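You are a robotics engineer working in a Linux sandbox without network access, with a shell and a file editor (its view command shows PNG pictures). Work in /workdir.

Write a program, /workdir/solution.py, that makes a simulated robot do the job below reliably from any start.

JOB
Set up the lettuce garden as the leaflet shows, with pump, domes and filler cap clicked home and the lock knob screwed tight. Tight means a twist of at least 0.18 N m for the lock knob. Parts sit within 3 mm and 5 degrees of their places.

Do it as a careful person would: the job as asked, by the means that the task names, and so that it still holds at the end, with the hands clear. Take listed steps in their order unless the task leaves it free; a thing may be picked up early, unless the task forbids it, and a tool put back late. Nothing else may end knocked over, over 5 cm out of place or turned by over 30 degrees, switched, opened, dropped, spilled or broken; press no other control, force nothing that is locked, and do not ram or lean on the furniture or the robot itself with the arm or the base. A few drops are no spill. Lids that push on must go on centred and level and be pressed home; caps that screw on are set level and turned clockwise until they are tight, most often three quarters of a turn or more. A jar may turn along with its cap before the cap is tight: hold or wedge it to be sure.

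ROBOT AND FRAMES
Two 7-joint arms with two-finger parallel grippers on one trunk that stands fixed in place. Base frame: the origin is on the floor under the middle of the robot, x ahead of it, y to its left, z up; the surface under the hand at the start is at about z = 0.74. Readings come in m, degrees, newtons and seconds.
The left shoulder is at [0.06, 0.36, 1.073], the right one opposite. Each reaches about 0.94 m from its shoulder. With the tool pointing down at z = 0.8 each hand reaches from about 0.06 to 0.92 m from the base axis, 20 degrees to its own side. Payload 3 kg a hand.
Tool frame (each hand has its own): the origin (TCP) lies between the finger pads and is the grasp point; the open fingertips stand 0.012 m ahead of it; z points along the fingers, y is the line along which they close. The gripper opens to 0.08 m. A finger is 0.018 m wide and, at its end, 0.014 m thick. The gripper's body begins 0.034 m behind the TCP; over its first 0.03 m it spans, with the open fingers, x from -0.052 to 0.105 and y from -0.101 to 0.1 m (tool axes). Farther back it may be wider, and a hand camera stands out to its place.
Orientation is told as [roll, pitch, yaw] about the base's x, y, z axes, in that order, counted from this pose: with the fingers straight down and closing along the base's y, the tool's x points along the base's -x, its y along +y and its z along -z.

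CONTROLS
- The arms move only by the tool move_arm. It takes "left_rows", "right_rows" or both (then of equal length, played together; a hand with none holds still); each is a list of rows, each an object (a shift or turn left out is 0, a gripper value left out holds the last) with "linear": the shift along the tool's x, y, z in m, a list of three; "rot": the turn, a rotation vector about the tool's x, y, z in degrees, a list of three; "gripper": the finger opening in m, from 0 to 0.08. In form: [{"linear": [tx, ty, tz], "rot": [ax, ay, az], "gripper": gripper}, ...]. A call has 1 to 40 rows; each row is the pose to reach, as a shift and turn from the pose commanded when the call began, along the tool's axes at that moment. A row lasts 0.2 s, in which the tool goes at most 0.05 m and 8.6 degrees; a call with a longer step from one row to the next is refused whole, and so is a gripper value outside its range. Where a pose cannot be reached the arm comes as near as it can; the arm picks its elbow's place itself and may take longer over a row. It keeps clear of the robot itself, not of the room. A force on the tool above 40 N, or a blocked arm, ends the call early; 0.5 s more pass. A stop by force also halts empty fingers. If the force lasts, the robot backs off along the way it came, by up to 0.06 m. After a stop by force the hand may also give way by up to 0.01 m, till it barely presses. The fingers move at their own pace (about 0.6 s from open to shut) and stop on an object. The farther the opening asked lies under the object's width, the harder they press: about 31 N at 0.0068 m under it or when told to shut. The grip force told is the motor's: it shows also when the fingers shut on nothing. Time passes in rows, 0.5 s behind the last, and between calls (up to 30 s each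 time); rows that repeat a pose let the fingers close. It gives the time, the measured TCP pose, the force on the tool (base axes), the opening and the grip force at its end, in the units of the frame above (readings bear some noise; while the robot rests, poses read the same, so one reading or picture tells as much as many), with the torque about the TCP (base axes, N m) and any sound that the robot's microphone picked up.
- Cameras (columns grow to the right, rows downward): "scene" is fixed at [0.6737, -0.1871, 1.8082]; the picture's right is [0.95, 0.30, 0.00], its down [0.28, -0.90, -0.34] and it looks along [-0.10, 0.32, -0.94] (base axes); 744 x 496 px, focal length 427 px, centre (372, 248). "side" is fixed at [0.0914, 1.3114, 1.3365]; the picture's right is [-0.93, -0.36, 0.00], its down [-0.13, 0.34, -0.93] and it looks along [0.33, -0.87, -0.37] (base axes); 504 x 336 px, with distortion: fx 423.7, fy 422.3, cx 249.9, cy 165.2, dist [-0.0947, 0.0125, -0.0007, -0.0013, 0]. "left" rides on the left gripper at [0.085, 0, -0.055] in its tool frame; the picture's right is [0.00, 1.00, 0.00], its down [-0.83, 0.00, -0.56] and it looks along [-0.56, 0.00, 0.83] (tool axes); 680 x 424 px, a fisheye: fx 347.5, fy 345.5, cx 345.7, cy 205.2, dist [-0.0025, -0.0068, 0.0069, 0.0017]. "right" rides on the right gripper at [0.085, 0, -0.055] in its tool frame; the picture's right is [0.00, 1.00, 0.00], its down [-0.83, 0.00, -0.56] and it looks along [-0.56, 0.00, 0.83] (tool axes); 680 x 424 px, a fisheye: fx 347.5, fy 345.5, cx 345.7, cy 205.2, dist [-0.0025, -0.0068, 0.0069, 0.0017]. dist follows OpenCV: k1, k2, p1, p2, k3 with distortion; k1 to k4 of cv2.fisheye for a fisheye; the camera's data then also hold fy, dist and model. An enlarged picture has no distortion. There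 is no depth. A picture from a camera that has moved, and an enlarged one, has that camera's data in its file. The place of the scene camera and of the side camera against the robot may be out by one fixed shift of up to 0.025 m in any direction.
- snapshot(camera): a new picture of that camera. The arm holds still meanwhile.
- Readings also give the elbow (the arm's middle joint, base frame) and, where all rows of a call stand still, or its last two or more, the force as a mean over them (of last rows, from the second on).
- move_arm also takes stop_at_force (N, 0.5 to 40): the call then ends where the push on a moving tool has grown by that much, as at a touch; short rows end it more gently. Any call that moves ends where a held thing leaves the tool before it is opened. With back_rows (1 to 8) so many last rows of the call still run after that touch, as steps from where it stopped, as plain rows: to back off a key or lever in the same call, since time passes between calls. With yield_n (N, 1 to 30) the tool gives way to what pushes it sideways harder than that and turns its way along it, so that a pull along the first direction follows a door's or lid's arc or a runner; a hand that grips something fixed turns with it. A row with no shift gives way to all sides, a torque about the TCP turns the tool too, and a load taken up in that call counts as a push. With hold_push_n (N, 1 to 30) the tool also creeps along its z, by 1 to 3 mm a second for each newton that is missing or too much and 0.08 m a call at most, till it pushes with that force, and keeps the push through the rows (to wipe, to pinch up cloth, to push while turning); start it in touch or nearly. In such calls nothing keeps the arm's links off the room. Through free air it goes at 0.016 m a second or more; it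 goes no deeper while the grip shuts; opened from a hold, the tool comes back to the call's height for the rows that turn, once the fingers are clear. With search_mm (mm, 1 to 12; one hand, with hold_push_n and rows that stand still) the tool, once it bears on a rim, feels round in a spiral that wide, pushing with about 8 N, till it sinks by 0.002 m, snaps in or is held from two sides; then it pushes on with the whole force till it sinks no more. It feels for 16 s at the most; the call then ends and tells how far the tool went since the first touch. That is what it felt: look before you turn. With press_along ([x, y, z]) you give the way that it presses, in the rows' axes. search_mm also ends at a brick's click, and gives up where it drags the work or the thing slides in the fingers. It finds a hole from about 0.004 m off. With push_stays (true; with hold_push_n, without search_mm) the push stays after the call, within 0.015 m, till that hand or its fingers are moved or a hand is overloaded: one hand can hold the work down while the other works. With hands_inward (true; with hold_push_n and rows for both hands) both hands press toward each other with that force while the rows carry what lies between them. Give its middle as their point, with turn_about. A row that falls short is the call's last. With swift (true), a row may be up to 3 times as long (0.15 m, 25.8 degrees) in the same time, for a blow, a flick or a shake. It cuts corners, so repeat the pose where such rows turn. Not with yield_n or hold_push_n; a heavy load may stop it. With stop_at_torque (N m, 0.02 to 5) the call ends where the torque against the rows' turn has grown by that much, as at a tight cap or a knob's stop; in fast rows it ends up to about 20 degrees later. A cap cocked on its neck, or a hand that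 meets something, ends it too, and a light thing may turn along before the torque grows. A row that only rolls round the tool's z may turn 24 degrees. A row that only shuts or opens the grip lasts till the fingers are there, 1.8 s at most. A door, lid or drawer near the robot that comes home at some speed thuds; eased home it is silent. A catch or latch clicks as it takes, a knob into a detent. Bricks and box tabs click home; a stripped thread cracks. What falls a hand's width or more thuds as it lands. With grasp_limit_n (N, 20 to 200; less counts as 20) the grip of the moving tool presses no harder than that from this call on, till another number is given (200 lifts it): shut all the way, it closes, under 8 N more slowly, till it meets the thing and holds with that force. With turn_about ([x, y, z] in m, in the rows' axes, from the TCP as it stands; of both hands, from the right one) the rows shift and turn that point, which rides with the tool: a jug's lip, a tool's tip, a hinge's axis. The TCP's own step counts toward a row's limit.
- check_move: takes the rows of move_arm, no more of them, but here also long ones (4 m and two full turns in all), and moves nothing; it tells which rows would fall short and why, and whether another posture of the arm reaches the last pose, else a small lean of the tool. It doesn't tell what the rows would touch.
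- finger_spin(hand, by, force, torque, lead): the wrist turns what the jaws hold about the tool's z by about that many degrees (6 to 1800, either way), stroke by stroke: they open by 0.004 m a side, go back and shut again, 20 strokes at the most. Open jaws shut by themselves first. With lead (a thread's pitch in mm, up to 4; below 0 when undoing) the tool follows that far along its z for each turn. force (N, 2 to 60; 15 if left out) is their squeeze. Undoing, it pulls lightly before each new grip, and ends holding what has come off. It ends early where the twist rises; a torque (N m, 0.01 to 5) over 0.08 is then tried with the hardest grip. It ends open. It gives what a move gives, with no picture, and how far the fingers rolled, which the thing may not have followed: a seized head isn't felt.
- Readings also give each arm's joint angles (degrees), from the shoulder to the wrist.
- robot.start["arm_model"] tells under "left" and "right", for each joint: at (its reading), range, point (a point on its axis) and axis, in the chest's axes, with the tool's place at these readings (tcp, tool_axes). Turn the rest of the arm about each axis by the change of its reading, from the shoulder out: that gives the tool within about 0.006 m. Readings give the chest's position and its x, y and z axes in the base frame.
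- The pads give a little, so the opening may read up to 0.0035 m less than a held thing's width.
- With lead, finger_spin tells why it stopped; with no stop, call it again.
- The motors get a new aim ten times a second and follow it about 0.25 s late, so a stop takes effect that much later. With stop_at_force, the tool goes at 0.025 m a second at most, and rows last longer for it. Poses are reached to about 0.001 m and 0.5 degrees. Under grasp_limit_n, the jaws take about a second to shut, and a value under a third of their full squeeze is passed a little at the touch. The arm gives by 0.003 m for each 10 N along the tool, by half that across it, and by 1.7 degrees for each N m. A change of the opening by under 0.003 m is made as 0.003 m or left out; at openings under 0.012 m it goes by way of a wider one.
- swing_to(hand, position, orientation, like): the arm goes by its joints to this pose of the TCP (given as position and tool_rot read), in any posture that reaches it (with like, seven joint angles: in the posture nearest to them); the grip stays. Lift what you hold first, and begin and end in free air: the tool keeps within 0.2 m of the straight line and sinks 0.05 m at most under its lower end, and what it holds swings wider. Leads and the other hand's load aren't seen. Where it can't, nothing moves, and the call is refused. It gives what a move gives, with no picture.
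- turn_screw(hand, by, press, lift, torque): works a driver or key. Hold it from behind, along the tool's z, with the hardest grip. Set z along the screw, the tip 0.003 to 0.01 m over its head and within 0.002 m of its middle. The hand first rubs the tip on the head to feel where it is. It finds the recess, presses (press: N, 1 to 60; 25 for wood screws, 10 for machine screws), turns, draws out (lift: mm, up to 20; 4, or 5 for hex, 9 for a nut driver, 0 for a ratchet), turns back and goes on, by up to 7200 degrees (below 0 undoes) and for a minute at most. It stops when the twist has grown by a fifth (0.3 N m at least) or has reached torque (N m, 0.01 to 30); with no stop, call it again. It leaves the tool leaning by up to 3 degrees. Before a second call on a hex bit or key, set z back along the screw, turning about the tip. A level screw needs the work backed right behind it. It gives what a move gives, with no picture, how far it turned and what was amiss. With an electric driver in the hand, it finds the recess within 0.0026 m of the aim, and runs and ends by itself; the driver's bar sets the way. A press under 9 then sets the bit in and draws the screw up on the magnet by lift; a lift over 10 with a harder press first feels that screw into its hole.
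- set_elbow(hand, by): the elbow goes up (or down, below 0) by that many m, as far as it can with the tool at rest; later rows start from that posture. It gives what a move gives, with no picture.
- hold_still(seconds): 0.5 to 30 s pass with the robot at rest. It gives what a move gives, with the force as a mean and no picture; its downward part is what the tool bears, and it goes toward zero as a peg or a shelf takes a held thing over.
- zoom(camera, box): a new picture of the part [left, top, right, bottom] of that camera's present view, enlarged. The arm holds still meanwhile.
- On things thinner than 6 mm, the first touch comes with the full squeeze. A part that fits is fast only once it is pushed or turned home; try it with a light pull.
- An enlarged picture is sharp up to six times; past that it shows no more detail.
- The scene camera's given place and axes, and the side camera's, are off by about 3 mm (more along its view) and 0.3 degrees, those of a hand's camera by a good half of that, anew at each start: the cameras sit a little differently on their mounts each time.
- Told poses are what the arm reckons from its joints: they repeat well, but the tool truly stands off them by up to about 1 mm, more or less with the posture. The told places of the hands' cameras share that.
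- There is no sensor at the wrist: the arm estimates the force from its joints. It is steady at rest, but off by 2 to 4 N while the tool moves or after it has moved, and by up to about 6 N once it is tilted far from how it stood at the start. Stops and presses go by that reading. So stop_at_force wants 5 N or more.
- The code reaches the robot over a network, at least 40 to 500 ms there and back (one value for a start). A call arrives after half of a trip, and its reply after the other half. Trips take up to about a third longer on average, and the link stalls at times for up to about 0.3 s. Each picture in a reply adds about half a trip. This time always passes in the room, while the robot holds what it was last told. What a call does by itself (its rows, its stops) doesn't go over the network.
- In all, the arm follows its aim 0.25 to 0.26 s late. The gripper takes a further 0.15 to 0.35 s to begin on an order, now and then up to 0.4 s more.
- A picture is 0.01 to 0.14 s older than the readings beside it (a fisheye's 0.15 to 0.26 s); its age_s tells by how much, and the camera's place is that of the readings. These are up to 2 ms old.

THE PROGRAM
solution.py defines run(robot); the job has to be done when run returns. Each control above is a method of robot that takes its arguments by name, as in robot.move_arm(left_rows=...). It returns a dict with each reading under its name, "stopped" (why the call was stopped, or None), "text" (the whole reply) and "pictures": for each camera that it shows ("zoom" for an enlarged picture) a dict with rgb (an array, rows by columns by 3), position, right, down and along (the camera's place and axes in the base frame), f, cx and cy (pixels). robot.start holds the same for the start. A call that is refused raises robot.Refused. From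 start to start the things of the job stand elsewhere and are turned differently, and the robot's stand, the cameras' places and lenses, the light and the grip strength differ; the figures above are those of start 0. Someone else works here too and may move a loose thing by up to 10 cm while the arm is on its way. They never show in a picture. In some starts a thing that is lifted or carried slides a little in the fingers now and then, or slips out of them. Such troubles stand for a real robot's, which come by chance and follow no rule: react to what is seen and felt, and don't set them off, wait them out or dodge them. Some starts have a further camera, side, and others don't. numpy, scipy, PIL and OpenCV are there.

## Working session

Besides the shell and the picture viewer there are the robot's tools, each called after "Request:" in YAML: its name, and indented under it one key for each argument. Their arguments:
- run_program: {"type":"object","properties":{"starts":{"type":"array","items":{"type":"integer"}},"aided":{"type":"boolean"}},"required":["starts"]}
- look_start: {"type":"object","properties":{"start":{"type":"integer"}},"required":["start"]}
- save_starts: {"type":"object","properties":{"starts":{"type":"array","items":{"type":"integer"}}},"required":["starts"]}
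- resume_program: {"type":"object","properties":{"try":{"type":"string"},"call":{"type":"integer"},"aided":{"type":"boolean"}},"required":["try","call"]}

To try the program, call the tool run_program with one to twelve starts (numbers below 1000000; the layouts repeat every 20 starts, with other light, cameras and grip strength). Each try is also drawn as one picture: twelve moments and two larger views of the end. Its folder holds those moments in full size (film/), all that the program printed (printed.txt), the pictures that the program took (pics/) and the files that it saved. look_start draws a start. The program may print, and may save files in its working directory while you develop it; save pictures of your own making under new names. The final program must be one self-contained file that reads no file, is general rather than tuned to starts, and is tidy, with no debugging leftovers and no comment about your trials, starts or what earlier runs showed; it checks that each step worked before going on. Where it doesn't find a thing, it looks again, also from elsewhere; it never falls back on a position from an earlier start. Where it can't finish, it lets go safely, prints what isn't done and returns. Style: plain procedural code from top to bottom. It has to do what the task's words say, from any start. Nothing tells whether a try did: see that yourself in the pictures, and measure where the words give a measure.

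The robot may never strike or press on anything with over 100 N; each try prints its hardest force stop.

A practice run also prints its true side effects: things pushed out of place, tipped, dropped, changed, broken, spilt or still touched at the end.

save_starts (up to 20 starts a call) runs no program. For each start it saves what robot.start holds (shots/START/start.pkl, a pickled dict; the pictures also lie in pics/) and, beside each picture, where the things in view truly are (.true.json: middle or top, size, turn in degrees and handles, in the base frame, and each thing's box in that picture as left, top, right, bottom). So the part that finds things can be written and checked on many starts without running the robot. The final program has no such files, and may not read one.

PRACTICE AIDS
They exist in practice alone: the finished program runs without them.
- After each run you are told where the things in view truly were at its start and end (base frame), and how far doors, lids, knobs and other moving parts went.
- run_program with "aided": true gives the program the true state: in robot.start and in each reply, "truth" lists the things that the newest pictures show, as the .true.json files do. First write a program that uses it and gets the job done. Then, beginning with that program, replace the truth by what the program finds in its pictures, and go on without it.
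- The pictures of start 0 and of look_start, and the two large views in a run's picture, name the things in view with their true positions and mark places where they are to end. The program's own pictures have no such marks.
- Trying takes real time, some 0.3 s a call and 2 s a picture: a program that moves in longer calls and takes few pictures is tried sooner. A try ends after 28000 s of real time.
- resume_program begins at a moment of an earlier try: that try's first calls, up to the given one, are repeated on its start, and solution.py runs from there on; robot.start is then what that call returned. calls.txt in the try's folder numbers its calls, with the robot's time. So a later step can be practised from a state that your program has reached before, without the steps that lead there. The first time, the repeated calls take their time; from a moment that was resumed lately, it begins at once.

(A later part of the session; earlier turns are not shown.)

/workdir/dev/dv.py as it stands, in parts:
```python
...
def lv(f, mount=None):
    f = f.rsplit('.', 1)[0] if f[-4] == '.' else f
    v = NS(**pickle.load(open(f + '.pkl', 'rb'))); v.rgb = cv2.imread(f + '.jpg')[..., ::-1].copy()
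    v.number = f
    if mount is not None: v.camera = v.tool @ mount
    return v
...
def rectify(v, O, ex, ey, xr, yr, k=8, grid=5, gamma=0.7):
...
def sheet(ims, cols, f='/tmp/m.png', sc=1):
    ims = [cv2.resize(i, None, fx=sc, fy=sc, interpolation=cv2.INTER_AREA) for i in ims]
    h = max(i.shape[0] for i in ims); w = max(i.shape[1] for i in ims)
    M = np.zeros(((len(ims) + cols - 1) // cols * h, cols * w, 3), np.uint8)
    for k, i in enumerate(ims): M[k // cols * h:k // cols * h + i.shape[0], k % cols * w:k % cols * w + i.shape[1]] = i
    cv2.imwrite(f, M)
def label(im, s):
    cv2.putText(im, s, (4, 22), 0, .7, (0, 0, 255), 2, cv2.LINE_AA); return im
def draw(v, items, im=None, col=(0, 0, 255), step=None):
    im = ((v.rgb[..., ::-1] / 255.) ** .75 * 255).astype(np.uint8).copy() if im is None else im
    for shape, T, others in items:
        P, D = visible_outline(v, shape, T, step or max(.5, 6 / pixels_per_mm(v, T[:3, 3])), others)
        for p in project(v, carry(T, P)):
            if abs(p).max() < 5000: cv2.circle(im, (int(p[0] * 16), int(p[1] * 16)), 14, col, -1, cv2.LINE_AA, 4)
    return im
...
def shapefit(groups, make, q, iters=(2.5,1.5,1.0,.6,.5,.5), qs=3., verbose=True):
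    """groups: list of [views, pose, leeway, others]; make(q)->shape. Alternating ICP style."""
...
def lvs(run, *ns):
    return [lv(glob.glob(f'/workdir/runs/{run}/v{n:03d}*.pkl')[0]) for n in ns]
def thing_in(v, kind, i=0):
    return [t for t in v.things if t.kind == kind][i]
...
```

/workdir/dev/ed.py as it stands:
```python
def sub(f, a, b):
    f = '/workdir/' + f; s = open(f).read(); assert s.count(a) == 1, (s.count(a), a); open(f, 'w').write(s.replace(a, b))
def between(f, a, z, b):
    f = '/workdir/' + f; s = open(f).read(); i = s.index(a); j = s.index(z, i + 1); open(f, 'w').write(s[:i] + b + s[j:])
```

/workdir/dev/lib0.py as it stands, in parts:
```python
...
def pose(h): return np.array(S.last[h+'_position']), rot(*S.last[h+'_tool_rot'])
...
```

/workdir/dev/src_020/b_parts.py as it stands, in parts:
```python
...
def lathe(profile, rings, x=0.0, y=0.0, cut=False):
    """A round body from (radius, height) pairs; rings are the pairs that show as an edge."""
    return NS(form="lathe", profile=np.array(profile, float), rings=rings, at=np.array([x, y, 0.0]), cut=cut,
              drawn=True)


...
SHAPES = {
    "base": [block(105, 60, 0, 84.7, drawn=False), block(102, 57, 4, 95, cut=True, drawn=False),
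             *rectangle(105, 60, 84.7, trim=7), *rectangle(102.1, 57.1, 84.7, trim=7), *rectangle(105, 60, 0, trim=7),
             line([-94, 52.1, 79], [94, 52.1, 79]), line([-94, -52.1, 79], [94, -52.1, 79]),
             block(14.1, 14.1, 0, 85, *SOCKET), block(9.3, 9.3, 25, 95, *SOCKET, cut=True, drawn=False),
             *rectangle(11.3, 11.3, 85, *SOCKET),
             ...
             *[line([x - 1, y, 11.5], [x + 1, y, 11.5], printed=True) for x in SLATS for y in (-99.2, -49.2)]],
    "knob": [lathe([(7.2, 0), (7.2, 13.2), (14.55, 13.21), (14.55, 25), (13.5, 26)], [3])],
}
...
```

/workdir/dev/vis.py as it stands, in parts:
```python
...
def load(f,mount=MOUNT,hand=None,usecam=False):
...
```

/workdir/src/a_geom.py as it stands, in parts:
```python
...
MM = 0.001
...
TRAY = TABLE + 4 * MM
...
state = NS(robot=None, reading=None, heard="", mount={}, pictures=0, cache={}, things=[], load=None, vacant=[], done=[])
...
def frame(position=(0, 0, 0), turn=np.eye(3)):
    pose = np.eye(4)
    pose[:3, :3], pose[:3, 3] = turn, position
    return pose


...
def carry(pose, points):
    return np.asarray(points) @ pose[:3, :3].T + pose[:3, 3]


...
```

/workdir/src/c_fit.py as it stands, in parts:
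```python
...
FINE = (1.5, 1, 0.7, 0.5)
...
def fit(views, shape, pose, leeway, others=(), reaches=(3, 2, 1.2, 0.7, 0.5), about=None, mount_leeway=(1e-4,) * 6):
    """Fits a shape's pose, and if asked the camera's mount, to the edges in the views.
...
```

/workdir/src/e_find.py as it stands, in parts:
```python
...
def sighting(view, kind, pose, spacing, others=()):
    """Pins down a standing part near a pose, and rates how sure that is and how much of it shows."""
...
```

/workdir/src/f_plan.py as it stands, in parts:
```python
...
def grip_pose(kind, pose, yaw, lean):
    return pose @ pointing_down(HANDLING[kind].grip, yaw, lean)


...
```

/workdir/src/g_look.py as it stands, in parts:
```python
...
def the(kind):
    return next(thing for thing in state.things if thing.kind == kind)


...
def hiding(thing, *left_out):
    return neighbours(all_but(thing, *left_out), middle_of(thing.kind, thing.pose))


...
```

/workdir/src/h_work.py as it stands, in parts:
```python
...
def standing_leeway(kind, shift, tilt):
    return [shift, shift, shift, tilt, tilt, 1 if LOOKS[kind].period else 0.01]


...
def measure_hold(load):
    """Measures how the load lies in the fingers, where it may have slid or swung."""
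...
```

```bash
cd /workdir; ls runs/021_start68 | grep -v '^v[0-9]' ; sed -n '/^   \.66[3-9] /p' runs/021_start68/log.txt | sed -e 's/.*STOP=/STOP=/' | cut -c1-300; for d in runs/018* runs/020* runs/021*; do echo "== $d" $(grep -E ' spin ' $d/log.txt | grep -v '^   \.' | awk '{print $5, $8, ($9=="None"?"-":"T")}' | tr '\n' '|'); done; grep -h 'entry knob' runs/018*/log.txt runs/02[01]*/log.txt | cut -d' ' -f4-
```

```text
calls.txt
film
film.png
log.txt
pics
printed.txt
solution.py
start.pkl
STOP=None | fingers rolled: 950.0 / strokes: 6
STOP=None | fingers rolled: 900.0 / strokes: 6
STOP=the twist at the wrist rose to the torque asked for | fingers rolled: 329.0 / strokes: 4 / stopped: the twist at the wrist rose to the torque asked for
STOP=the twist at the wrist rose to the torque asked for | fingers rolled: 31.0 / strokes: 2 / stopped: the twist at the wrist rose to the torque asked for
STOP=the twist at the wrist rose to the torque asked for | fingers rolled: 38.0 / strokes: 2 / stopped: the twist at the wrist rose to the torque asked for
STOP=None | fingers rolled: 860.0 / strokes: 6
STOP=the grip shut on nothing | fingers rolled: 86.0 / strokes: 2 / stopped: the grip shut on nothing
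== runs/018_start60 [0.6463, None T|[0.6464, None T|[0.6484, the T|[0.6492, the T|
== runs/018_start66
== runs/020_start61 1.15e+03 1.0126] -|2.05e+03 1.0103] -|2.21e+03 1.0095] T|2.21e+03 1.0096] T|
== runs/020_start62 1e+03 1.0146] -|1.89e+03 1.0126] -|2.2e+03 1.0117] T|2.21e+03 1.0116] T|
== runs/020_start63 1.01e+03 1.0144] -|1.9e+03 1.0123] -|2.19e+03 1.011] T|2.2e+03 1.0107] T|
== runs/020_start64 970 1.0122] -|1.87e+03 1.0098] -|2.18e+03 1.0091] T|2.19e+03 1.0091] T|
== runs/020_start66
== runs/020_start78
== runs/021_start66 940 1.013] -|1.84e+03 1.0118] -|2.16e+03 1.0111] T|2.16e+03 1.0111] T|
== runs/021_start68 950 1.0158] -|1.85e+03 1.015] -|2.18e+03 1.0155] T|2.21e+03 1.0163] T|2.25e+03 1.017] T|3.11e+03 1.0196] -|3.19e+03 1.0241] T|3.19e+03 1.0241] T|
== runs/021_start70 980 1.0156] -|1.88e+03 1.013] -|2.2e+03 1.0126] T|2.2e+03 1.0126] T|
== runs/021_start71 960 1.0101] -|1.85e+03 1.0062] -|2.16e+03 1.0048] T|2.16e+03 1.0047] T|
== runs/021_start72 1.13e+03 1.0126] -|2.03e+03 1.0114] -|2.17e+03 1.0111] T|2.19e+03 1.0112] T|2.2e+03 1.0111] T|
== runs/021_start78 950 1.0134] -|1.85e+03 1.0113] -|2.16e+03 1.0109] T|2.17e+03 1.011] T|
knob  [-0.27 -0.13  0.  ]
entry knob  [ 0.18  0.03 -0.32]
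entry knob  [ 0.15 -0.22 -0.23]
entry knob STOPPED [-0.21 -0.56  4.  ]
entry knob  [ 0.27 -0.1   0.62]
entry knob  [0.   0.49 0.62]
entry knob STOPPED [-0.75  0.46  6.59]
entry knob STOPPED [-0.55  0.65  4.41]
entry knob  [-0.75 -0.35  0.28]
entry knob  [0.33 0.63 0.47]
entry knob  [-0.04 -0.53  0.22]
entry knob  [-0.18 -0.35 -0.31]
```

```bash
cd /workdir; cat > /tmp/v.py <<'EOF'
exec(open('/workdir/dev/dv.py').read())
V = lvs('021_start68', 136, 137, 140, 142, 143, 144)
ims = []
for v in V:
    im = ((v.rgb[..., ::-1] / 255.) ** .75 * 255).astype(np.uint8).copy()
    if v.load and 'hold' in v.name: im = draw(v, [(SHAPES['knob'], v.tool @ v.load.hold, ())])
    ims.append(label(cv2.resize(im, (480, 480)), v.name))
sheet(ims, 3)
EOF
python /tmp/v.py
```

```text
(no output)
```

View /tmp/m.png

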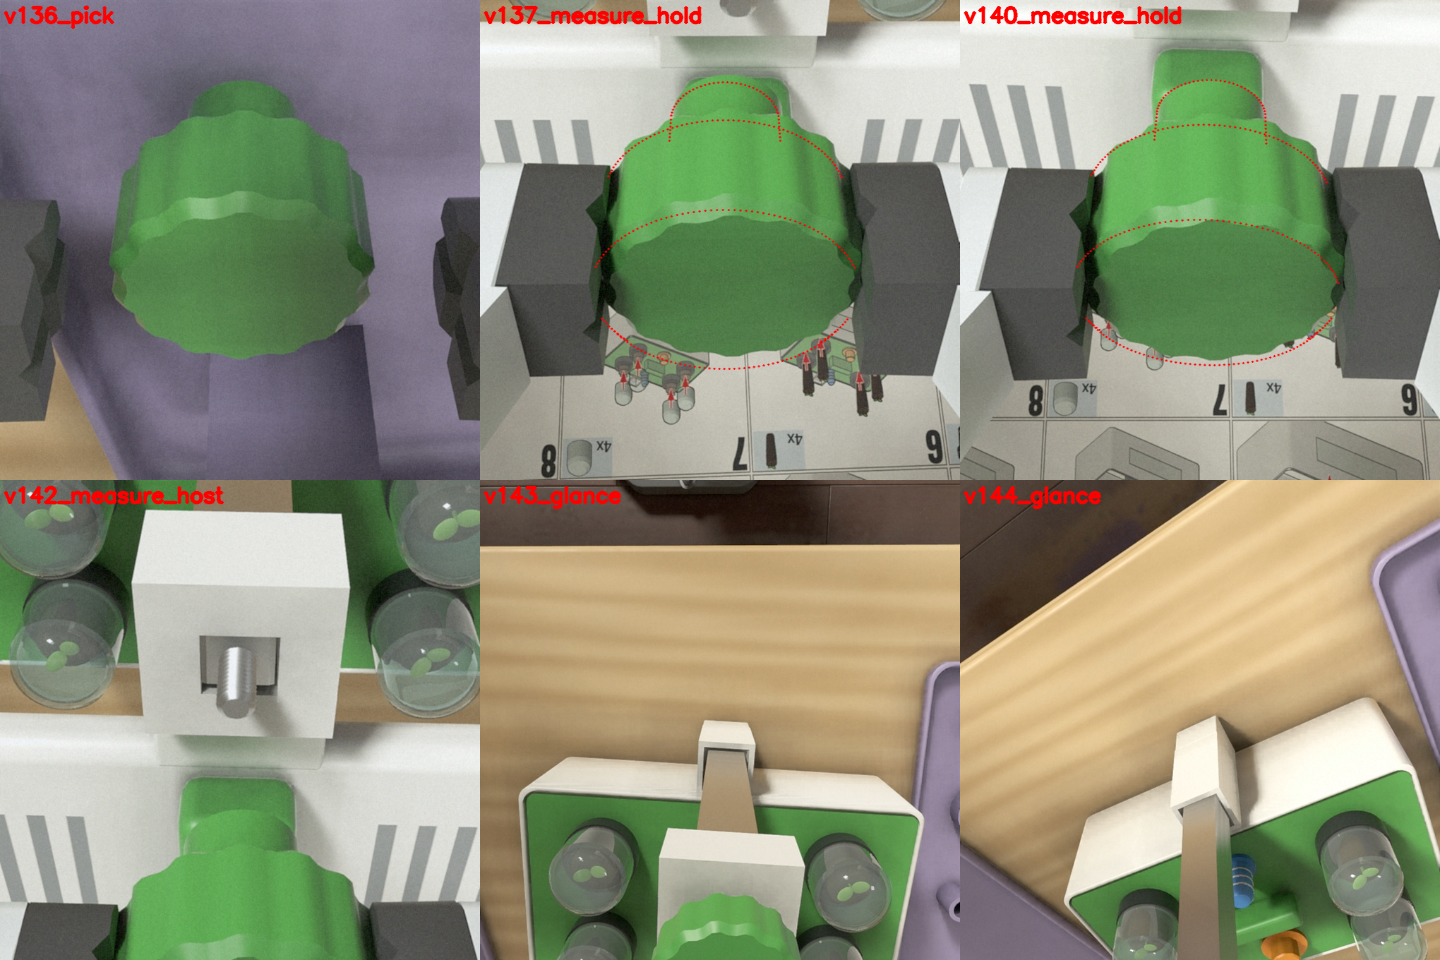

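```bash
cd /workdir; cat > /tmp/ac.py <<'EOF'
import re, sys, glob, numpy as np
np.set_printoptions(precision=2, suppress=True)
R=[]; Y=[]
for d in glob.glob('runs/02[01]*'):
    L = open(d + '/log.txt').read().split('\n')
    for i, l in enumerate(L):
        m = re.search(r'entry (basket|plug|gauge|post|hood|deck|pump|cap) +\[([^\]]*)\]', l)
        if not m: continue
        res = np.array([float(x) for x in m[2].replace(',', ' ').split()])
        g = lambda s, k: np.array([float(x) for x in re.search(k + r'=\[([^\]]*)\]', s)[1].split(',')])
        if not all(' move_arm ' in L[i - k] for k in (1, 2, 3)): continue
        P = np.array([g(L[i - k], ' p') for k in (3, 2, 1)]) * 1000
        goal = P[2] - res
        R.append((P - goal)[:, :2]); A = np.array([g(L[i - k], ' r') for k in (3, 2, 1)]); Y.append((np.diff(A, axis=0) + 180) % 360 - 180)
R = np.array(R); Y = np.array(Y); print(len(R), 'sd', R.std(0), 'mean', R.mean(0))
for a in (0, 1): print(np.corrcoef(R[:, :, a].T))
print('angle diffs sd', Y.std(0), 'corr', [np.corrcoef(Y[:, 0, k], Y[:, 1, k])[0, 1].round(2) for k in range(3)])
EOF
python /tmp/ac.py
cat > /tmp/kn.py <<'EOF'
exec(open('/workdir/dev/dv.py').read())
for run in sorted(glob.glob('runs/018*') + glob.glob('runs/02[01]*')):
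    for f in sorted(glob.glob(run + '/*measure_hold.pkl'))[-3:]:
        v = lv(f)
        if v.load.thing.kind != 'knob': continue
        out = []
        p0 = v.tool @ v.load.hold
        for lee, reaches in (([.3,.3,.3,.3,.8,.01], FINE), ([1,.3,1,.01,.01,.01], FINE), ([1,.3,1,.01,.01,.01], (2,1.5,1.5,1.5,1.5))):
            r = fit([v], SHAPES['knob'], p0, lee, (), reaches, v.tool); c = inv(v.tool) @ r.pose
            out.append('%.2f %s %s' % (r.quality, (carry(c, [0, 0, 0]) / MM).round(1), (carry(c, [0,0,.024]) / MM).round(1)))
        print(run[-11:], ' | '.join(out))
EOF
OMP_NUM_THREADS=1 python /tmp/kn.py
```

```text
163 sd [[0.42 0.49]
 [0.37 0.34]
 [0.34 0.33]] mean [[-0.04 -0.04]
 [ 0.08 -0.03]
 [ 0.07 -0.01]]
[[ 1.   -0.32 -0.43]
 [-0.32  1.   -0.21]
 [-0.43 -0.21  1.  ]]
[[ 1.   -0.33 -0.35]
 [-0.33  1.   -0.14]
 [-0.35 -0.14  1.  ]]
angle diffs sd [[0.26 0.3  0.3 ]
 [0.29 0.27 0.29]] corr [np.float64(-0.57), np.float64(-0.59), np.float64(-0.5)]
018_start60 0.63 [ 0.6  0.5 24.1] [0.8 0.4 0.1] | 0.62 [ 0.6  0.5 24.1] [0.6 0.5 0.1] | 0.76 [ 0.6  0.5 24.2] [0.6 0.5 0.2]
018_start60 0.62 [-0.1  0.3 23.1] [ 0.2  0.  -0.9] | 0.56 [ 0.2  0.3 22.9] [ 0.2  0.3 -1.1] | 0.68 [ 0.4  0.3 22.8] [ 0.4  0.3 -1.2]
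020_start61 0.60 [-0.9 -0.2 23.7] [-0.6  0.1 -0.3] | 0.61 [-0.9 -0.1 23.8] [-0.9 -0.1 -0.2] | 0.76 [-0.8 -0.1 23.8] [-0.8 -0.1 -0.2]
020_start61 0.55 [-1.1  0.1 24.4] [-1.1  0.1  0.4] | 0.57 [-1.2  0.1 24.5] [-1.2  0.1  0.5] | 0.74 [-1.4  0.1 24.7] [-1.4  0.1  0.7]
020_start61 0.57 [-1.1  0.1 24.4] [-1.1 -0.1  0.4] | 0.58 [-1.2  0.1 24.5] [-1.2 -0.   0.5] | 0.74 [-1.2  0.1 24.6] [-1.3  0.   0.6]
020_start62 0.36 [ 2.4 -0.2 24.4] [1.  0.  0.5] | 0.18 [ 0.3 -0.3 24.2] [ 0.3 -0.3  0.2] | 0.38 [ 3.6  0.2 22.1] [ 3.6  0.2 -1.9]
020_start63 0.56 [-1.1  0.2 24.9] [-0.9 -0.1  0.9] | 0.58 [-1.2  0.1 25. ] [-1.2  0.1  1. ] | 0.73 [-1.4  0.1 25.2] [-1.4  0.1  1.2]
020_start64 0.53 [ 0.   0.1 23.7] [ 0.  -0.1 -0.3] | 0.52 [-0.   0.  23.7] [-0.   0.  -0.3] | 0.74 [-0.1  0.  23.9] [-0.1  0.  -0.1]
021_start66 0.61 [-0.3 -0.3 24.3] [ 0.1 -0.1  0.3] | 0.59 [-0.3 -0.3 24.3] [-0.3 -0.3  0.3] | 0.76 [-0.2 -0.3 24.4] [-0.2 -0.3  0.4]
021_start68 0.36 [ 1.6  0.4 24.2] [ 0.3 -0.3  0.3] | 0.36 [ 0.9  0.4 24.7] [0.9 0.4 0.7] | 0.66 [-0.7  0.5 26.4] [-0.7  0.5  2.4]
021_start68 0.41 [ 0.7  0.4 25.5] [-1.  -0.4  1.5] | 0.36 [ 0.3  0.4 25.7] [-1.1 -0.3  1.7] | 0.52 [-0.1  0.5 26.1] [-1.5 -0.2  2.1]
021_start70 0.64 [-0.8  0.5 24.4] [-0.5  0.3  0.4] | 0.64 [-0.7  0.4 24.4] [-0.7  0.4  0.4] | 0.79 [-0.6  0.4 24.4] [-0.6  0.3  0.4]
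021_start71 0.59 [-0.9 -0.3 24.1] [-0.9 -0.1  0.1] | 0.59 [-0.9 -0.2 24.1] [-0.9 -0.2  0.1] | 0.76 [-0.9 -0.2 24.2] [-0.9 -0.2  0.2]
021_start72 0.56 [-1.3 -0.  24.9] [-1.   0.1  0.9] | 0.61 [-1.3  0.  24.9] [-1.3  0.   0.9] | 0.75 [-1.3  0.  25. ] [-1.3  0.   1. ]
021_start72 0.61 [-0.4 -0.2 23.9] [-0.3 -0.1 -0.1] | 0.62 [-0.3 -0.2 23.8] [-0.3 -0.2 -0.2] | 0.74 [-0.5 -0.2 24. ] [-0.5 -0.2 -0. ]
021_start78 0.59 [-0.4 -0.5 24.4] [-0.1 -0.5  0.4] | 0.57 [-0.4 -0.5 24.4] [-0.4 -0.5  0.4] | 0.70 [-0.4 -0.5 24.5] [-0.4 -0.5  0.5]
```

```bash
cd /workdir; cat > /tmp/v.py <<'EOF'
exec(open('/workdir/dev/dv.py').read())
ims = []
for run in ('021_start70', '021_start66', '020_start62'):
    v = lv(sorted(glob.glob(f'runs/{run}/*measure_hold.pkl'))[-1])
    r = fit([v], SHAPES['knob'], v.tool @ v.load.hold, [1,.3,1,.01,.01,.01], (), (2,1.5,1.5,1.5,1.5), v.tool); T = r.pose
    ims.append(rectify(v, carry(T, [0, 0, .026]), T[:3, 0], T[:3, 1], (-20, 20), (-20, 20), k=14, grid=5))
    ims.append(cv2.resize(draw(v, [(SHAPES['knob'], T, ())]), (560, 560)))
sheet(ims[::2] + ims[1::2], 3)
EOF
python /tmp/v.py
```

```text
(no output)
```

View /tmp/m.png

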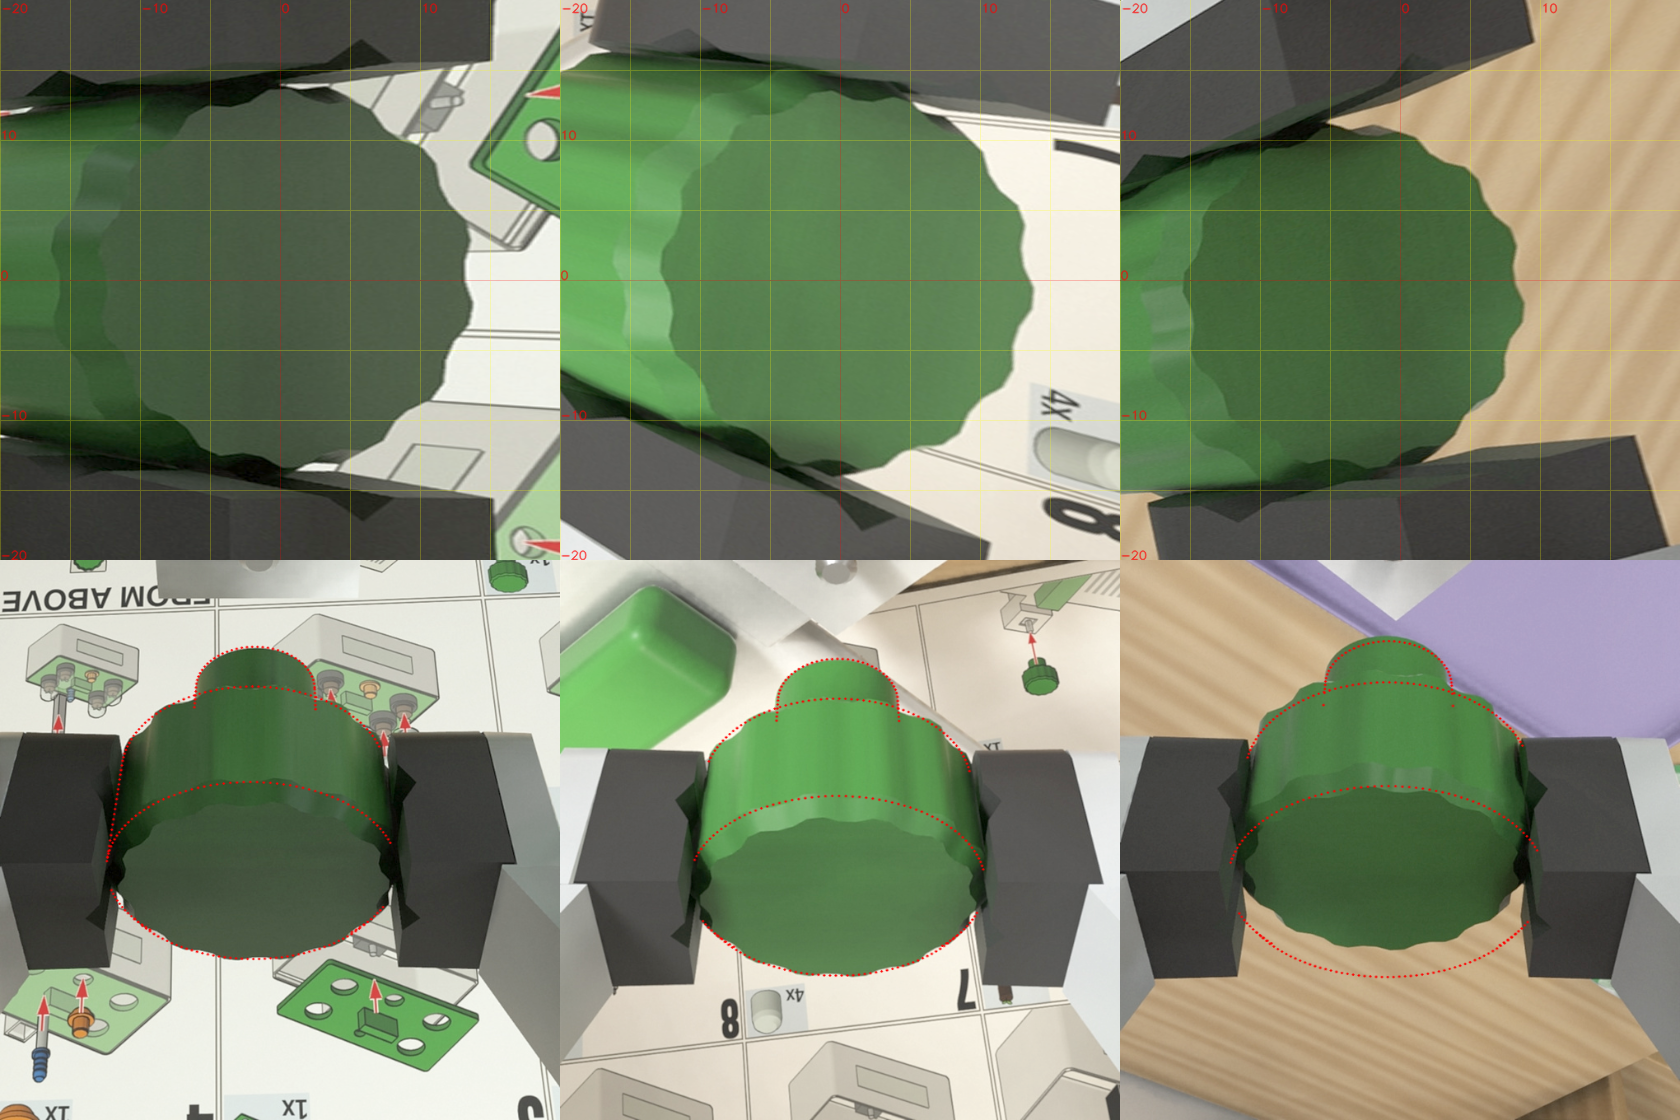

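```bash
cd /workdir; cat > /tmp/kn2.py <<'EOF'
exec(open('/workdir/dev/dv.py').read())
make = lambda q: [lathe([(q[0], 0), (q[0], q[1]), (q[2], q[1] + .01), (q[2], q[3]), (q[4], q[5])], [3, 4])]
groups = []
for run in ('021_start70', '021_start66', '021_start71', '021_start78', '020_start64', '020_start61'):
    v = lv(sorted(glob.glob(f'runs/{run}/*measure_hold.pkl'))[-1])
    r = fit([v], SHAPES['knob'], v.tool @ v.load.hold, [1,.3,1,.01,.01,.01], (), (2,1.5,1.5,1.5,1.5), v.tool)
    groups.append([[v], r.pose, [1, 1, 1, .01, .01, .01]])
    V = [lv(f) for f in sorted(glob.glob(f'runs/{run}/*_pick.pkl'))[-2:]]
    T = [t for t in V[1].things if t.kind == 'knob'][0].pose.copy(); T[2, 3] = TRAY
    r = fit(V, SHAPES['knob'], T, [1, 1, .5, .01, .01, .01], (), (2, 1.5, 1.5, 1.5))
    groups.append([V, r.pose, [1, 1, .5, .01, .01, .01]])
q = shapefit(groups, make, [7.2, 13.2, 14.55, 24.6, 12.8, 26.6], iters=(1.5, 1.5, 1.5, 1.2, 1.2, 1.2, 1.2))
print([round((g[1][2, 3] - TRAY) / MM, 1) for g in groups[1::2]])
sheet([cv2.resize(draw(g[0][-1], [(make(q), g[1], ())]), (400, 400)) for g in groups[:6]], 3)
EOF
OMP_NUM_THREADS=1 python /tmp/kn2.py
```

```text
q [ 7.36 13.16 14.87 24.6  13.39 26.11] 
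sd [0.03 0.04 0.01 0.04 0.01 0.04] qual 0.59
[np.float64(0.2), np.float64(-0.9), np.float64(-1.8), np.float64(0.0), np.float64(-0.2), np.float64(0.2)]
```

View /tmp/m.png

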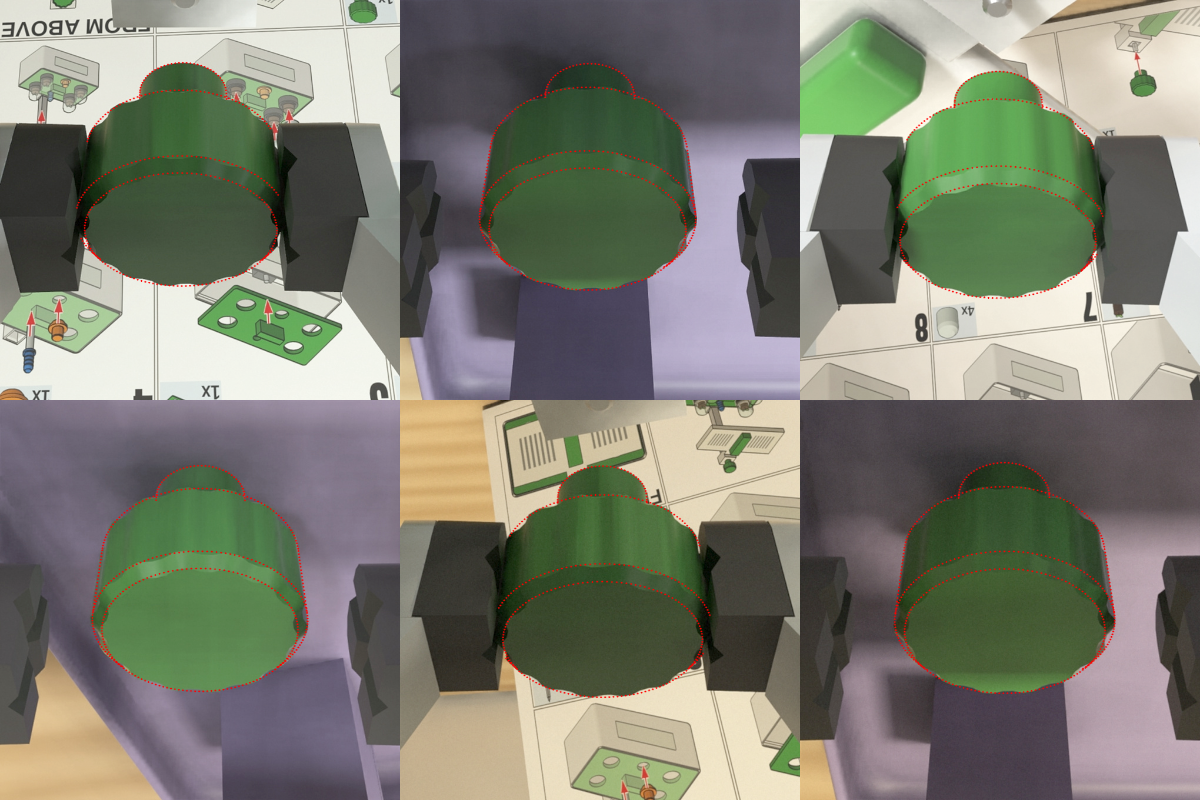

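```bash
cd /workdir; cat > /tmp/e3.py <<'EOF'
exec(open('/workdir/dev/ed.py').read())
sub('src/b_parts.py', '[(7.2, 0), (7.2, 13.2), (14.55, 13.21), (14.55, 25), (13.5, 26)], [3])', '[(7.3, 0), (7.3, 13.1), (14.7, 13.11), (14.7, 24.5), (13.2, 26)], [3, 4])')
EOF
python /tmp/e3.py; cat > /tmp/kn.py <<'EOF'
exec(open('/workdir/dev/dv.py').read())
for run in sorted(glob.glob('runs/018*') + glob.glob('runs/02[01]*')):
    P = [v for v in [lv(f) for f in sorted(glob.glob(run + '/*_pick.pkl'))[-6:]] if norm(v.aim - thing_in(v, 'knob').pose[:3, 3]) < .03][:2]
    if len(P) < 2: continue
    state.things = P[0].things; k = the('knob')
    s = sighting(P[0], 'knob', k.pose, 2.5 * MM, hiding(k)); a = fit(P, SHAPES['knob'], s.pose, standing_leeway('knob', 1.5, .05), hiding(k))
    out = '%.2f %.2f %s z%.1f' % (s.quality, a.quality, ((a.pose - s.pose)[:3, 3] / MM).round(1), (a.pose[2, 3] - TRAY) / MM)
    v = [v for v in [lv(f) for f in sorted(glob.glob(run + '/*measure_hold.pkl'))[-4:]] if v.load.thing.kind == 'knob'][0]
    for d in ([0, 0, 0], [2, 0, 0], [-2, 0, 2], [0, 0, -2]):
        h = frame(np.array(d) * MM) @ inv(grip_pose('knob', np.eye(4), 0, 0))
        r = fit([v], SHAPES['knob'], v.tool @ h, [1, .3, 1, .01, .01, .01], (), FINE, v.tool); c = inv(v.tool) @ r.pose
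        out += ' | %.2f %s' % (r.quality, (carry(c, [0, 0, 0]) / MM).round(1))
    print(run[-11:], out)
EOF
OMP_NUM_THREADS=1 python /tmp/kn.py
```

```text
018_start60 0.48 0.44 [ 0.5  0.1 -0.9] z2.0 | 0.56 [ 0.9  0.5 23.7] | 0.56 [ 0.9  0.5 23.7] | 0.56 [ 0.9  0.5 23.7] | 0.23 [ 0.9  0.6 21.1]
020_start61 0.46 0.47 [ 0.5  0.1 -0.9] z1.0 | 0.57 [-0.3 -0.1 23.2] | 0.22 [ 3.6  0.2 22.6] | 0.56 [-0.3 -0.1 23.2] | 0.57 [-0.3 -0.1 23.2]
020_start62 0.46 0.44 [ 0.6  0.  -0.9] z-1.0 | 0.17 [ 0.3 -0.1 23.9] | 0.38 [ 2.4 -0.1 24. ] | 0.17 [-2.8  0.4 26.3] | 0.16 [ 0.   0.3 22. ]
020_start63 0.43 0.43 [-1.2 -0.6  1.4] z1.8 | 0.55 [-0.9  0.1 24.6] | 0.32 [ 2.3 -0.  23. ] | 0.55 [-1.   0.2 24.7] | 0.37 [ 2.7  0.1 20.6]
020_start64 0.47 0.48 [ 0.5  0.  -1. ] z0.6 | 0.47 [ 0.3  0.  23.4] | 0.14 [ 2.5  0.3 23.9] | 0.53 [ 0.   0.1 23.6] | 0.47 [ 0.4  0.  23.3]
021_start66 0.44 0.42 [ 0.7 -0.3 -1.3] z-0.3 | 0.56 [ 0.1 -0.3 23.9] | 0.33 [ 4.4 -0.2 21.7] | 0.56 [ 0.  -0.3 23.9] | 0.44 [ 0.6 -0.3 23.2]
021_start68 0.48 0.41 [ 0.9 -0.2 -1.5] z-0.6 | 0.41 [ 0.9  0.5 24.5] | 0.53 [-0.7  0.4 26.1] | 0.51 [-0.8  0.4 26.2] | 0.19 [-0.   0.2 21.8]
021_start70 0.47 0.45 [ 0.7  0.1 -1.4] z0.9 | 0.56 [-0.5  0.4 24. ] | 0.19 [ 3.  -0.4 22.9] | 0.55 [-0.5  0.4 24. ] | 0.58 [-0.4  0.5 23.9]
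021_start71 0.45 0.43 [ 0.6  0.  -1.2] z-1.1 | 0.51 [-0.5 -0.2 23.6] | 0.23 [ 3.1  0.4 23.5] | 0.52 [-0.5 -0.2 23.6] | 0.54 [-0.5 -0.2 23.6]
021_start72 0.45 0.45 [ 0.3  0.  -0.5] z0.9 | 0.49 [-1.   0.1 24.5] | 0.19 [ 3.7 -0.2 23.1] | 0.49 [-1.   0.1 24.5] | 0.49 [-1.   0.1 24.5]
021_start78 0.44 0.42 [ 0.7 -0.2 -1.5] z0.7 | 0.50 [ 0.1 -0.4 23.8] | 0.26 [ 3.7 -0.2 22.1] | 0.51 [ 0.1 -0.4 23.8] | 0.28 [ 3.1 -0.4 20.5]
```

```bash
cd /workdir; cat > /tmp/kn.py <<'EOF'
exec(open('/workdir/dev/dv.py').read())
W = (3, 2, 1.5, 1.5, 1.5)
for run in sorted(glob.glob('runs/018*') + glob.glob('runs/02[01]*')):
    P = [v for v in [lv(f) for f in sorted(glob.glob(run + '/*_pick.pkl'))[-6:]] if norm(v.aim - thing_in(v, 'knob').pose[:3, 3]) < .03][:2]
    if len(P) < 2: continue
    state.things = P[0].things; k = the('knob')
    s = sighting(P[0], 'knob', k.pose, 2.5 * MM, hiding(k))
    v = [v for v in [lv(f) for f in sorted(glob.glob(run + '/*measure_hold.pkl'))[-4:]] if v.load.thing.kind == 'knob'][0]
    old = thing_in(v, 'knob').pose; out = ''
    for R1, R2 in (((3, 2, 1.2, .7, .5), FINE), (W, W)):
        a = fit(P, SHAPES['knob'], s.pose, standing_leeway('knob', 1.5, .05), hiding(k), R1)
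        h = v.load.hold @ inv(old) @ frame(a.pose[:3, 3], old[:3, :3])
        r = fit([v], SHAPES['knob'], v.tool @ h, [.3, .3, .3, .01, .01, .01], (), R2, v.tool); c = inv(v.tool) @ r.pose
        out += ' | %.2f z%4.1f %s -> %.2f %s' % (a.quality, (a.pose[2, 3] - TRAY) / MM, (h[:3, 3] / MM).round(1), r.quality, ((c - h)[:3, 3] / MM).round(1))
    print(run[-11:], out)
EOF
OMP_NUM_THREADS=1 python /tmp/kn.py; grep -E 'knob' runs/020_start62/log.txt | grep -v '^   \.' | cut -c1-150
```

```text
018_start60  | 0.44 z 2.0 [ 0.9 -0.  23.9] -> 0.55 [-0.   0.5 -0.2] | 0.61 z 1.7 [ 0.6 -0.  24.2] -> 0.73 [ 0.2  0.6 -0.4]
020_start61  | 0.47 z 1.0 [-0.4 -0.2 23.4] -> 0.56 [ 0.   0.  -0.3] | 0.65 z 0.8 [-0.5 -0.2 23.6] -> 0.74 [ 0.1  0.  -0.3]
020_start62  | 0.44 z-1.0 [ 0.3  0.1 23.9] -> 0.18 [ 0.  -0.3 -0.1] | 0.68 z-1.1 [ 0.2  0.1 24. ] -> 0.71 [-0.6 -0.2  3. ]
020_start63  | 0.43 z 1.8 [-0.4 -0.1 24.6] -> 0.54 [-0.4  0.3  0. ] | 0.60 z 1.7 [-0.6 -0.2 24.7] -> 0.70 [-0.7  0.3  0.2]
020_start64  | 0.48 z 0.6 [-0.4 -0.2 23. ] -> 0.49 [0.7 0.2 0.4] | 0.62 z 0.5 [-0.5 -0.2 23.1] -> 0.64 [0.4 0.1 0.6]
021_start66  | 0.42 z-0.3 [-0.3  0.1 24.4] -> 0.56 [ 0.2 -0.4 -0.4] | 0.64 z-0.5 [-0.5  0.1 24.6] -> 0.76 [ 0.4 -0.4 -0.6]
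021_start68  | 0.41 z-0.6 [-0.1  0.2 24.1] -> 0.41 [0.8 0.3 0.6] | 0.66 z-0.7 [-0.2  0.2 24.2] -> 0.63 [-0.6  0.3  2. ]
021_start70  | 0.45 z 0.9 [-0.5  0.1 23.9] -> 0.56 [0.  0.3 0.1] | 0.68 z 0.8 [-0.7  0.1 24. ] -> 0.75 [0.1 0.4 0.1]
021_start71  | 0.43 z-1.1 [-0.5 -0.1 23.7] -> 0.52 [-0.  -0.1 -0.1] | 0.61 z-1.2 [-0.6 -0.1 23.8] -> 0.73 [-0.  -0.1 -0.1]
021_start72  | 0.45 z 0.9 [-0.8 -0.  24.3] -> 0.49 [-0.2  0.1  0.2] | 0.64 z 0.8 [-1.  -0.  24.4] -> 0.68 [-0.2  0.1  0.2]
021_start78  | 0.42 z 0.7 [-0.1 -0.1 24.4] -> 0.50 [ 0.1 -0.3 -0.5] | 0.61 z 0.6 [-0.2 -0.1 24.5] -> 0.73 [-0.1 -0.4 -0.4]
#46 v12 c49 survey {} base:0.76 deck:0.92 hood:0.95 post:0.77 cap:0.83 gauge:0.66 knob:0.86 pump:0.82 basket:0.83 basket:0.82 basket:0.81 basket:0.79 
#598 v128 c91 way knob hand=right yaw=15 lean=0 turn=30 effort=31.6
#602 v129 c91 sight knob 0.496 0.496 [0.99 0.63 0.38] err -
#606 v130 c91 again knob 0.42 [ 1.36  0.14 -1.7 ] err -
#608 v130 c91 gripped knob 0.0289 [ 0.16 -0.39  0.24]
#613 v131 c91 hold SLID knob 0.35 0.608 [-0.67 -0.04  3.09] [ 0.29 -0.13  0.  ] err -
#620 v133 c92 entry knob  [ 0.15 -0.22 -0.23]
#621 v133 c92 press knob 5 [ 0.25 -0.12 -0.33] 
```

```bash
cd /workdir; sed -n '/^   \.\(8[7-9]\|9[0-2]\|12[3-8]\|15[7-9]\|16[0-3]\) /p' runs/021_start66/log.txt | sed -e 's/ E=.*STOP/ STOP/' -e "s/'position.*} p=/ p=/" | cut -c1-260; grep -n thud runs/021_start66/log.txt | cut -c1-60;  grep -B3 -h 'held thing left' runs/01[3-8]*/log.txt runs/020*/log.txt | grep '^   \.' | sed -e 's/ E=.*STOP/ STOP/' -e "s/'position.*} p=/ p=/" | cut -c1-200
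```

```text
   .88 t=167.5 move_arm {'left_rows': 5, 'stop_at_force': 6} p=[0.6407, 0.2265, 0.7937] r=[-0.1, 0.1, 44.7] F=[-0.6, 0.9, 0.6] M=[-0.06, -0.03, 0.24] w=0.022 g=0.0 STOP=None | 
   .89 t=168.9 move_arm {'left_rows': 1, 'grasp_limit_n': 60} p=[0.6407, 0.2265, 0.7937] r=[-0.2, 0.1, 44.7] F=[-0.7, 1.0, 0.5] M=[-0.08, -0.03, 0.24] w=0.0076 g=33.3 STOP=None | 
   .90 t=170.6 move_arm {'left_rows': 4} p=[0.6403, 0.2266, 0.8051] r=[-0.1, 0.1, 44.7] F=[-0.1, 0.1, -1.0] M=[0.0, 0.13, -0.01] w=0.0076 g=33.0 STOP=None | 
   .91 t=172.3 move_arm {'left_rows': 5} p=[0.6408, 0.2262, 0.9029] r=[0.1, 0.0, 44.7] F=[0.9, 0.1, -0.9] M=[-0.01, 0.3, 0.01] w=0.0 g=25.8 STOP=stopped in row 5 (left hand): the held thing left the tool; the commanded pose is now the measured one | stopped in
   .92 t=173.5 move_arm {'left_rows': 1} p=[0.6407, 0.2261, 0.9033] r=[0.1, 0.0, 44.7] F=[0.6, -0.1, -0.7] M=[0.05, 0.21, 0.04] w=0.014 g=0.1 STOP=None | 
   .124 t=224.7 move_arm {'left_rows': 6, 'stop_at_force': 6} p=[0.633, 0.2306, 0.7936] r=[0.2, 0.2, -34.8] F=[-0.2, -1.3, 1.4] M=[0.08, 0.08, 0.14] w=0.0223 g=0.0 STOP=None | 
   .125 t=226.1 move_arm {'left_rows': 1, 'grasp_limit_n': 60} p=[0.633, 0.2306, 0.7938] r=[0.2, 0.2, -34.8] F=[-0.2, -0.5, 1.1] M=[0.03, 0.04, 0.17] w=0.0076 g=33.4 STOP=None | 
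   .126 t=227.8 move_arm {'left_rows': 4} p=[0.6325, 0.2305, 0.8054] r=[0.2, 0.2, -34.8] F=[0.0, 1.0, -1.0] M=[-0.08, -0.06, 0.17] w=0.0076 g=33.0 STOP=None | 
   .127 t=229.6 move_arm {'left_rows': 5} p=[0.6319, 0.2307, 0.9099] r=[0.2, 0.2, -34.8] F=[-0.2, 0.2, 0.0] M=[-0.02, 0.0, 0.14] w=0.0 g=24.1 STOP=stopped in row 5 (left hand): the held thing left the tool; the commanded pose is now the measured one | heard: t
   .128 t=231.1 move_arm {'left_rows': 1} p=[0.6323, 0.2309, 0.9098] r=[0.2, 0.2, -34.8] F=[0.1, 0.6, 0.3] M=[-0.09, 0.06, 0.14] w=0.014 g=0.1 STOP=None | 
   .157 t=277.9 move_arm {'left_rows': 9, 'stop_at_force': 8} p=[0.63, 0.232, 0.7993] r=[-0.3, 0.0, -36.1] F=[-0.2, 1.3, 1.0] M=[-0.1, 0.04, 0.03] w=0.0223 g=0.1 STOP=None | 
   .160 t=281.7 move_arm {'left_rows': 5, 'stop_at_force': 6} p=[0.6297, 0.2309, 0.7949] r=[0.2, 0.0, -35.5] F=[-1.0, 0.0, 0.8] M=[0.03, -0.05, 0.07] w=0.0223 g=0.1 STOP=None | 
   .161 t=283.1 move_arm {'left_rows': 1, 'grasp_limit_n': 60} p=[0.6298, 0.2311, 0.7946] r=[0.2, 0.0, -35.5] F=[-1.7, -0.2, 0.3] M=[0.01, -0.12, 0.06] w=0.0076 g=32.9 STOP=None | 
   .162 t=284.8 move_arm {'left_rows': 4} p=[0.6293, 0.2312, 0.8063] r=[0.2, 0.0, -35.5] F=[-0.3, -0.7, -0.9] M=[0.11, 0.01, 0.2] w=0.0074 g=33.0 STOP=None | 
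   .163 t=286.7 move_arm {'left_rows': 5} p=[0.6298, 0.2312, 0.911] r=[0.2, 0.1, -35.5] F=[-0.1, -0.2, -0.1] M=[0.02, -0.03, -0.03] w=0.0074 g=32.9 STOP=None | 
83:   .127 t=229.6 move_arm {'left_rows': 5} p=[0.6319, 0.23
   .625 t=1124.7 move_arm {'left_rows': 1, 'grasp_limit_n': 60} p=[0.5918, -0.1259, 0.771] r=[0.4, -0.2, -1.2] F=[0.4, 0.7, 0.0] M=[-0.34, 0.15, 0.01] w=0.0216 g=37.8 STOP=None | 
   .626 t=1126.4 move_arm {'left_rows': 4} p=[0.5915, -0.1255, 0.7822] r=[0.4, -0.1, -1.2] F=[0.8, 0.6, -2.9] M=[-0.25, 0.19, -0.15] w=0.0216 g=38.1 STOP=None | 
   .627 t=1128.1 move_arm {'left_rows': 9} p=[0.5914, -0.1249, 0.8909] r=[0.2, 0.1, -1.2] F=[-0.2, 1.2, -0.9] M=[-0.26, 0.05, -0.07] w=0.0 g=29.2 STOP=stopped in row 4 (left hand): the held thing left
   .108 t=206.8 move_arm {'left_rows': 1, 'grasp_limit_n': 60} p=[0.6118, 0.3661, 0.7665] r=[0.3, 0.3, 179.8] F=[0.1, 0.4, 0.9] M=[-0.04, 0.08, 0.08] w=0.0437 g=32.8 STOP=None | 
   .109 t=208.5 move_arm {'left_rows': 4} p=[0.6115, 0.3665, 0.7785] r=[0.3, 0.2, 179.8] F=[-0.2, -0.6, -1.9] M=[0.08, 0.07, 0.05] w=0.0437 g=33.0 STOP=None | 
   .110 t=210.7 move_arm {'left_rows': 7} p=[0.6116, 0.3657, 0.9298] r=[0.0, 0.1, 179.9] F=[-0.7, -0.1, -0.2] M=[0.1, -0.02, 0.07] w=0.0 g=25.0 STOP=stopped in row 7 (left hand): the held thing left t
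```

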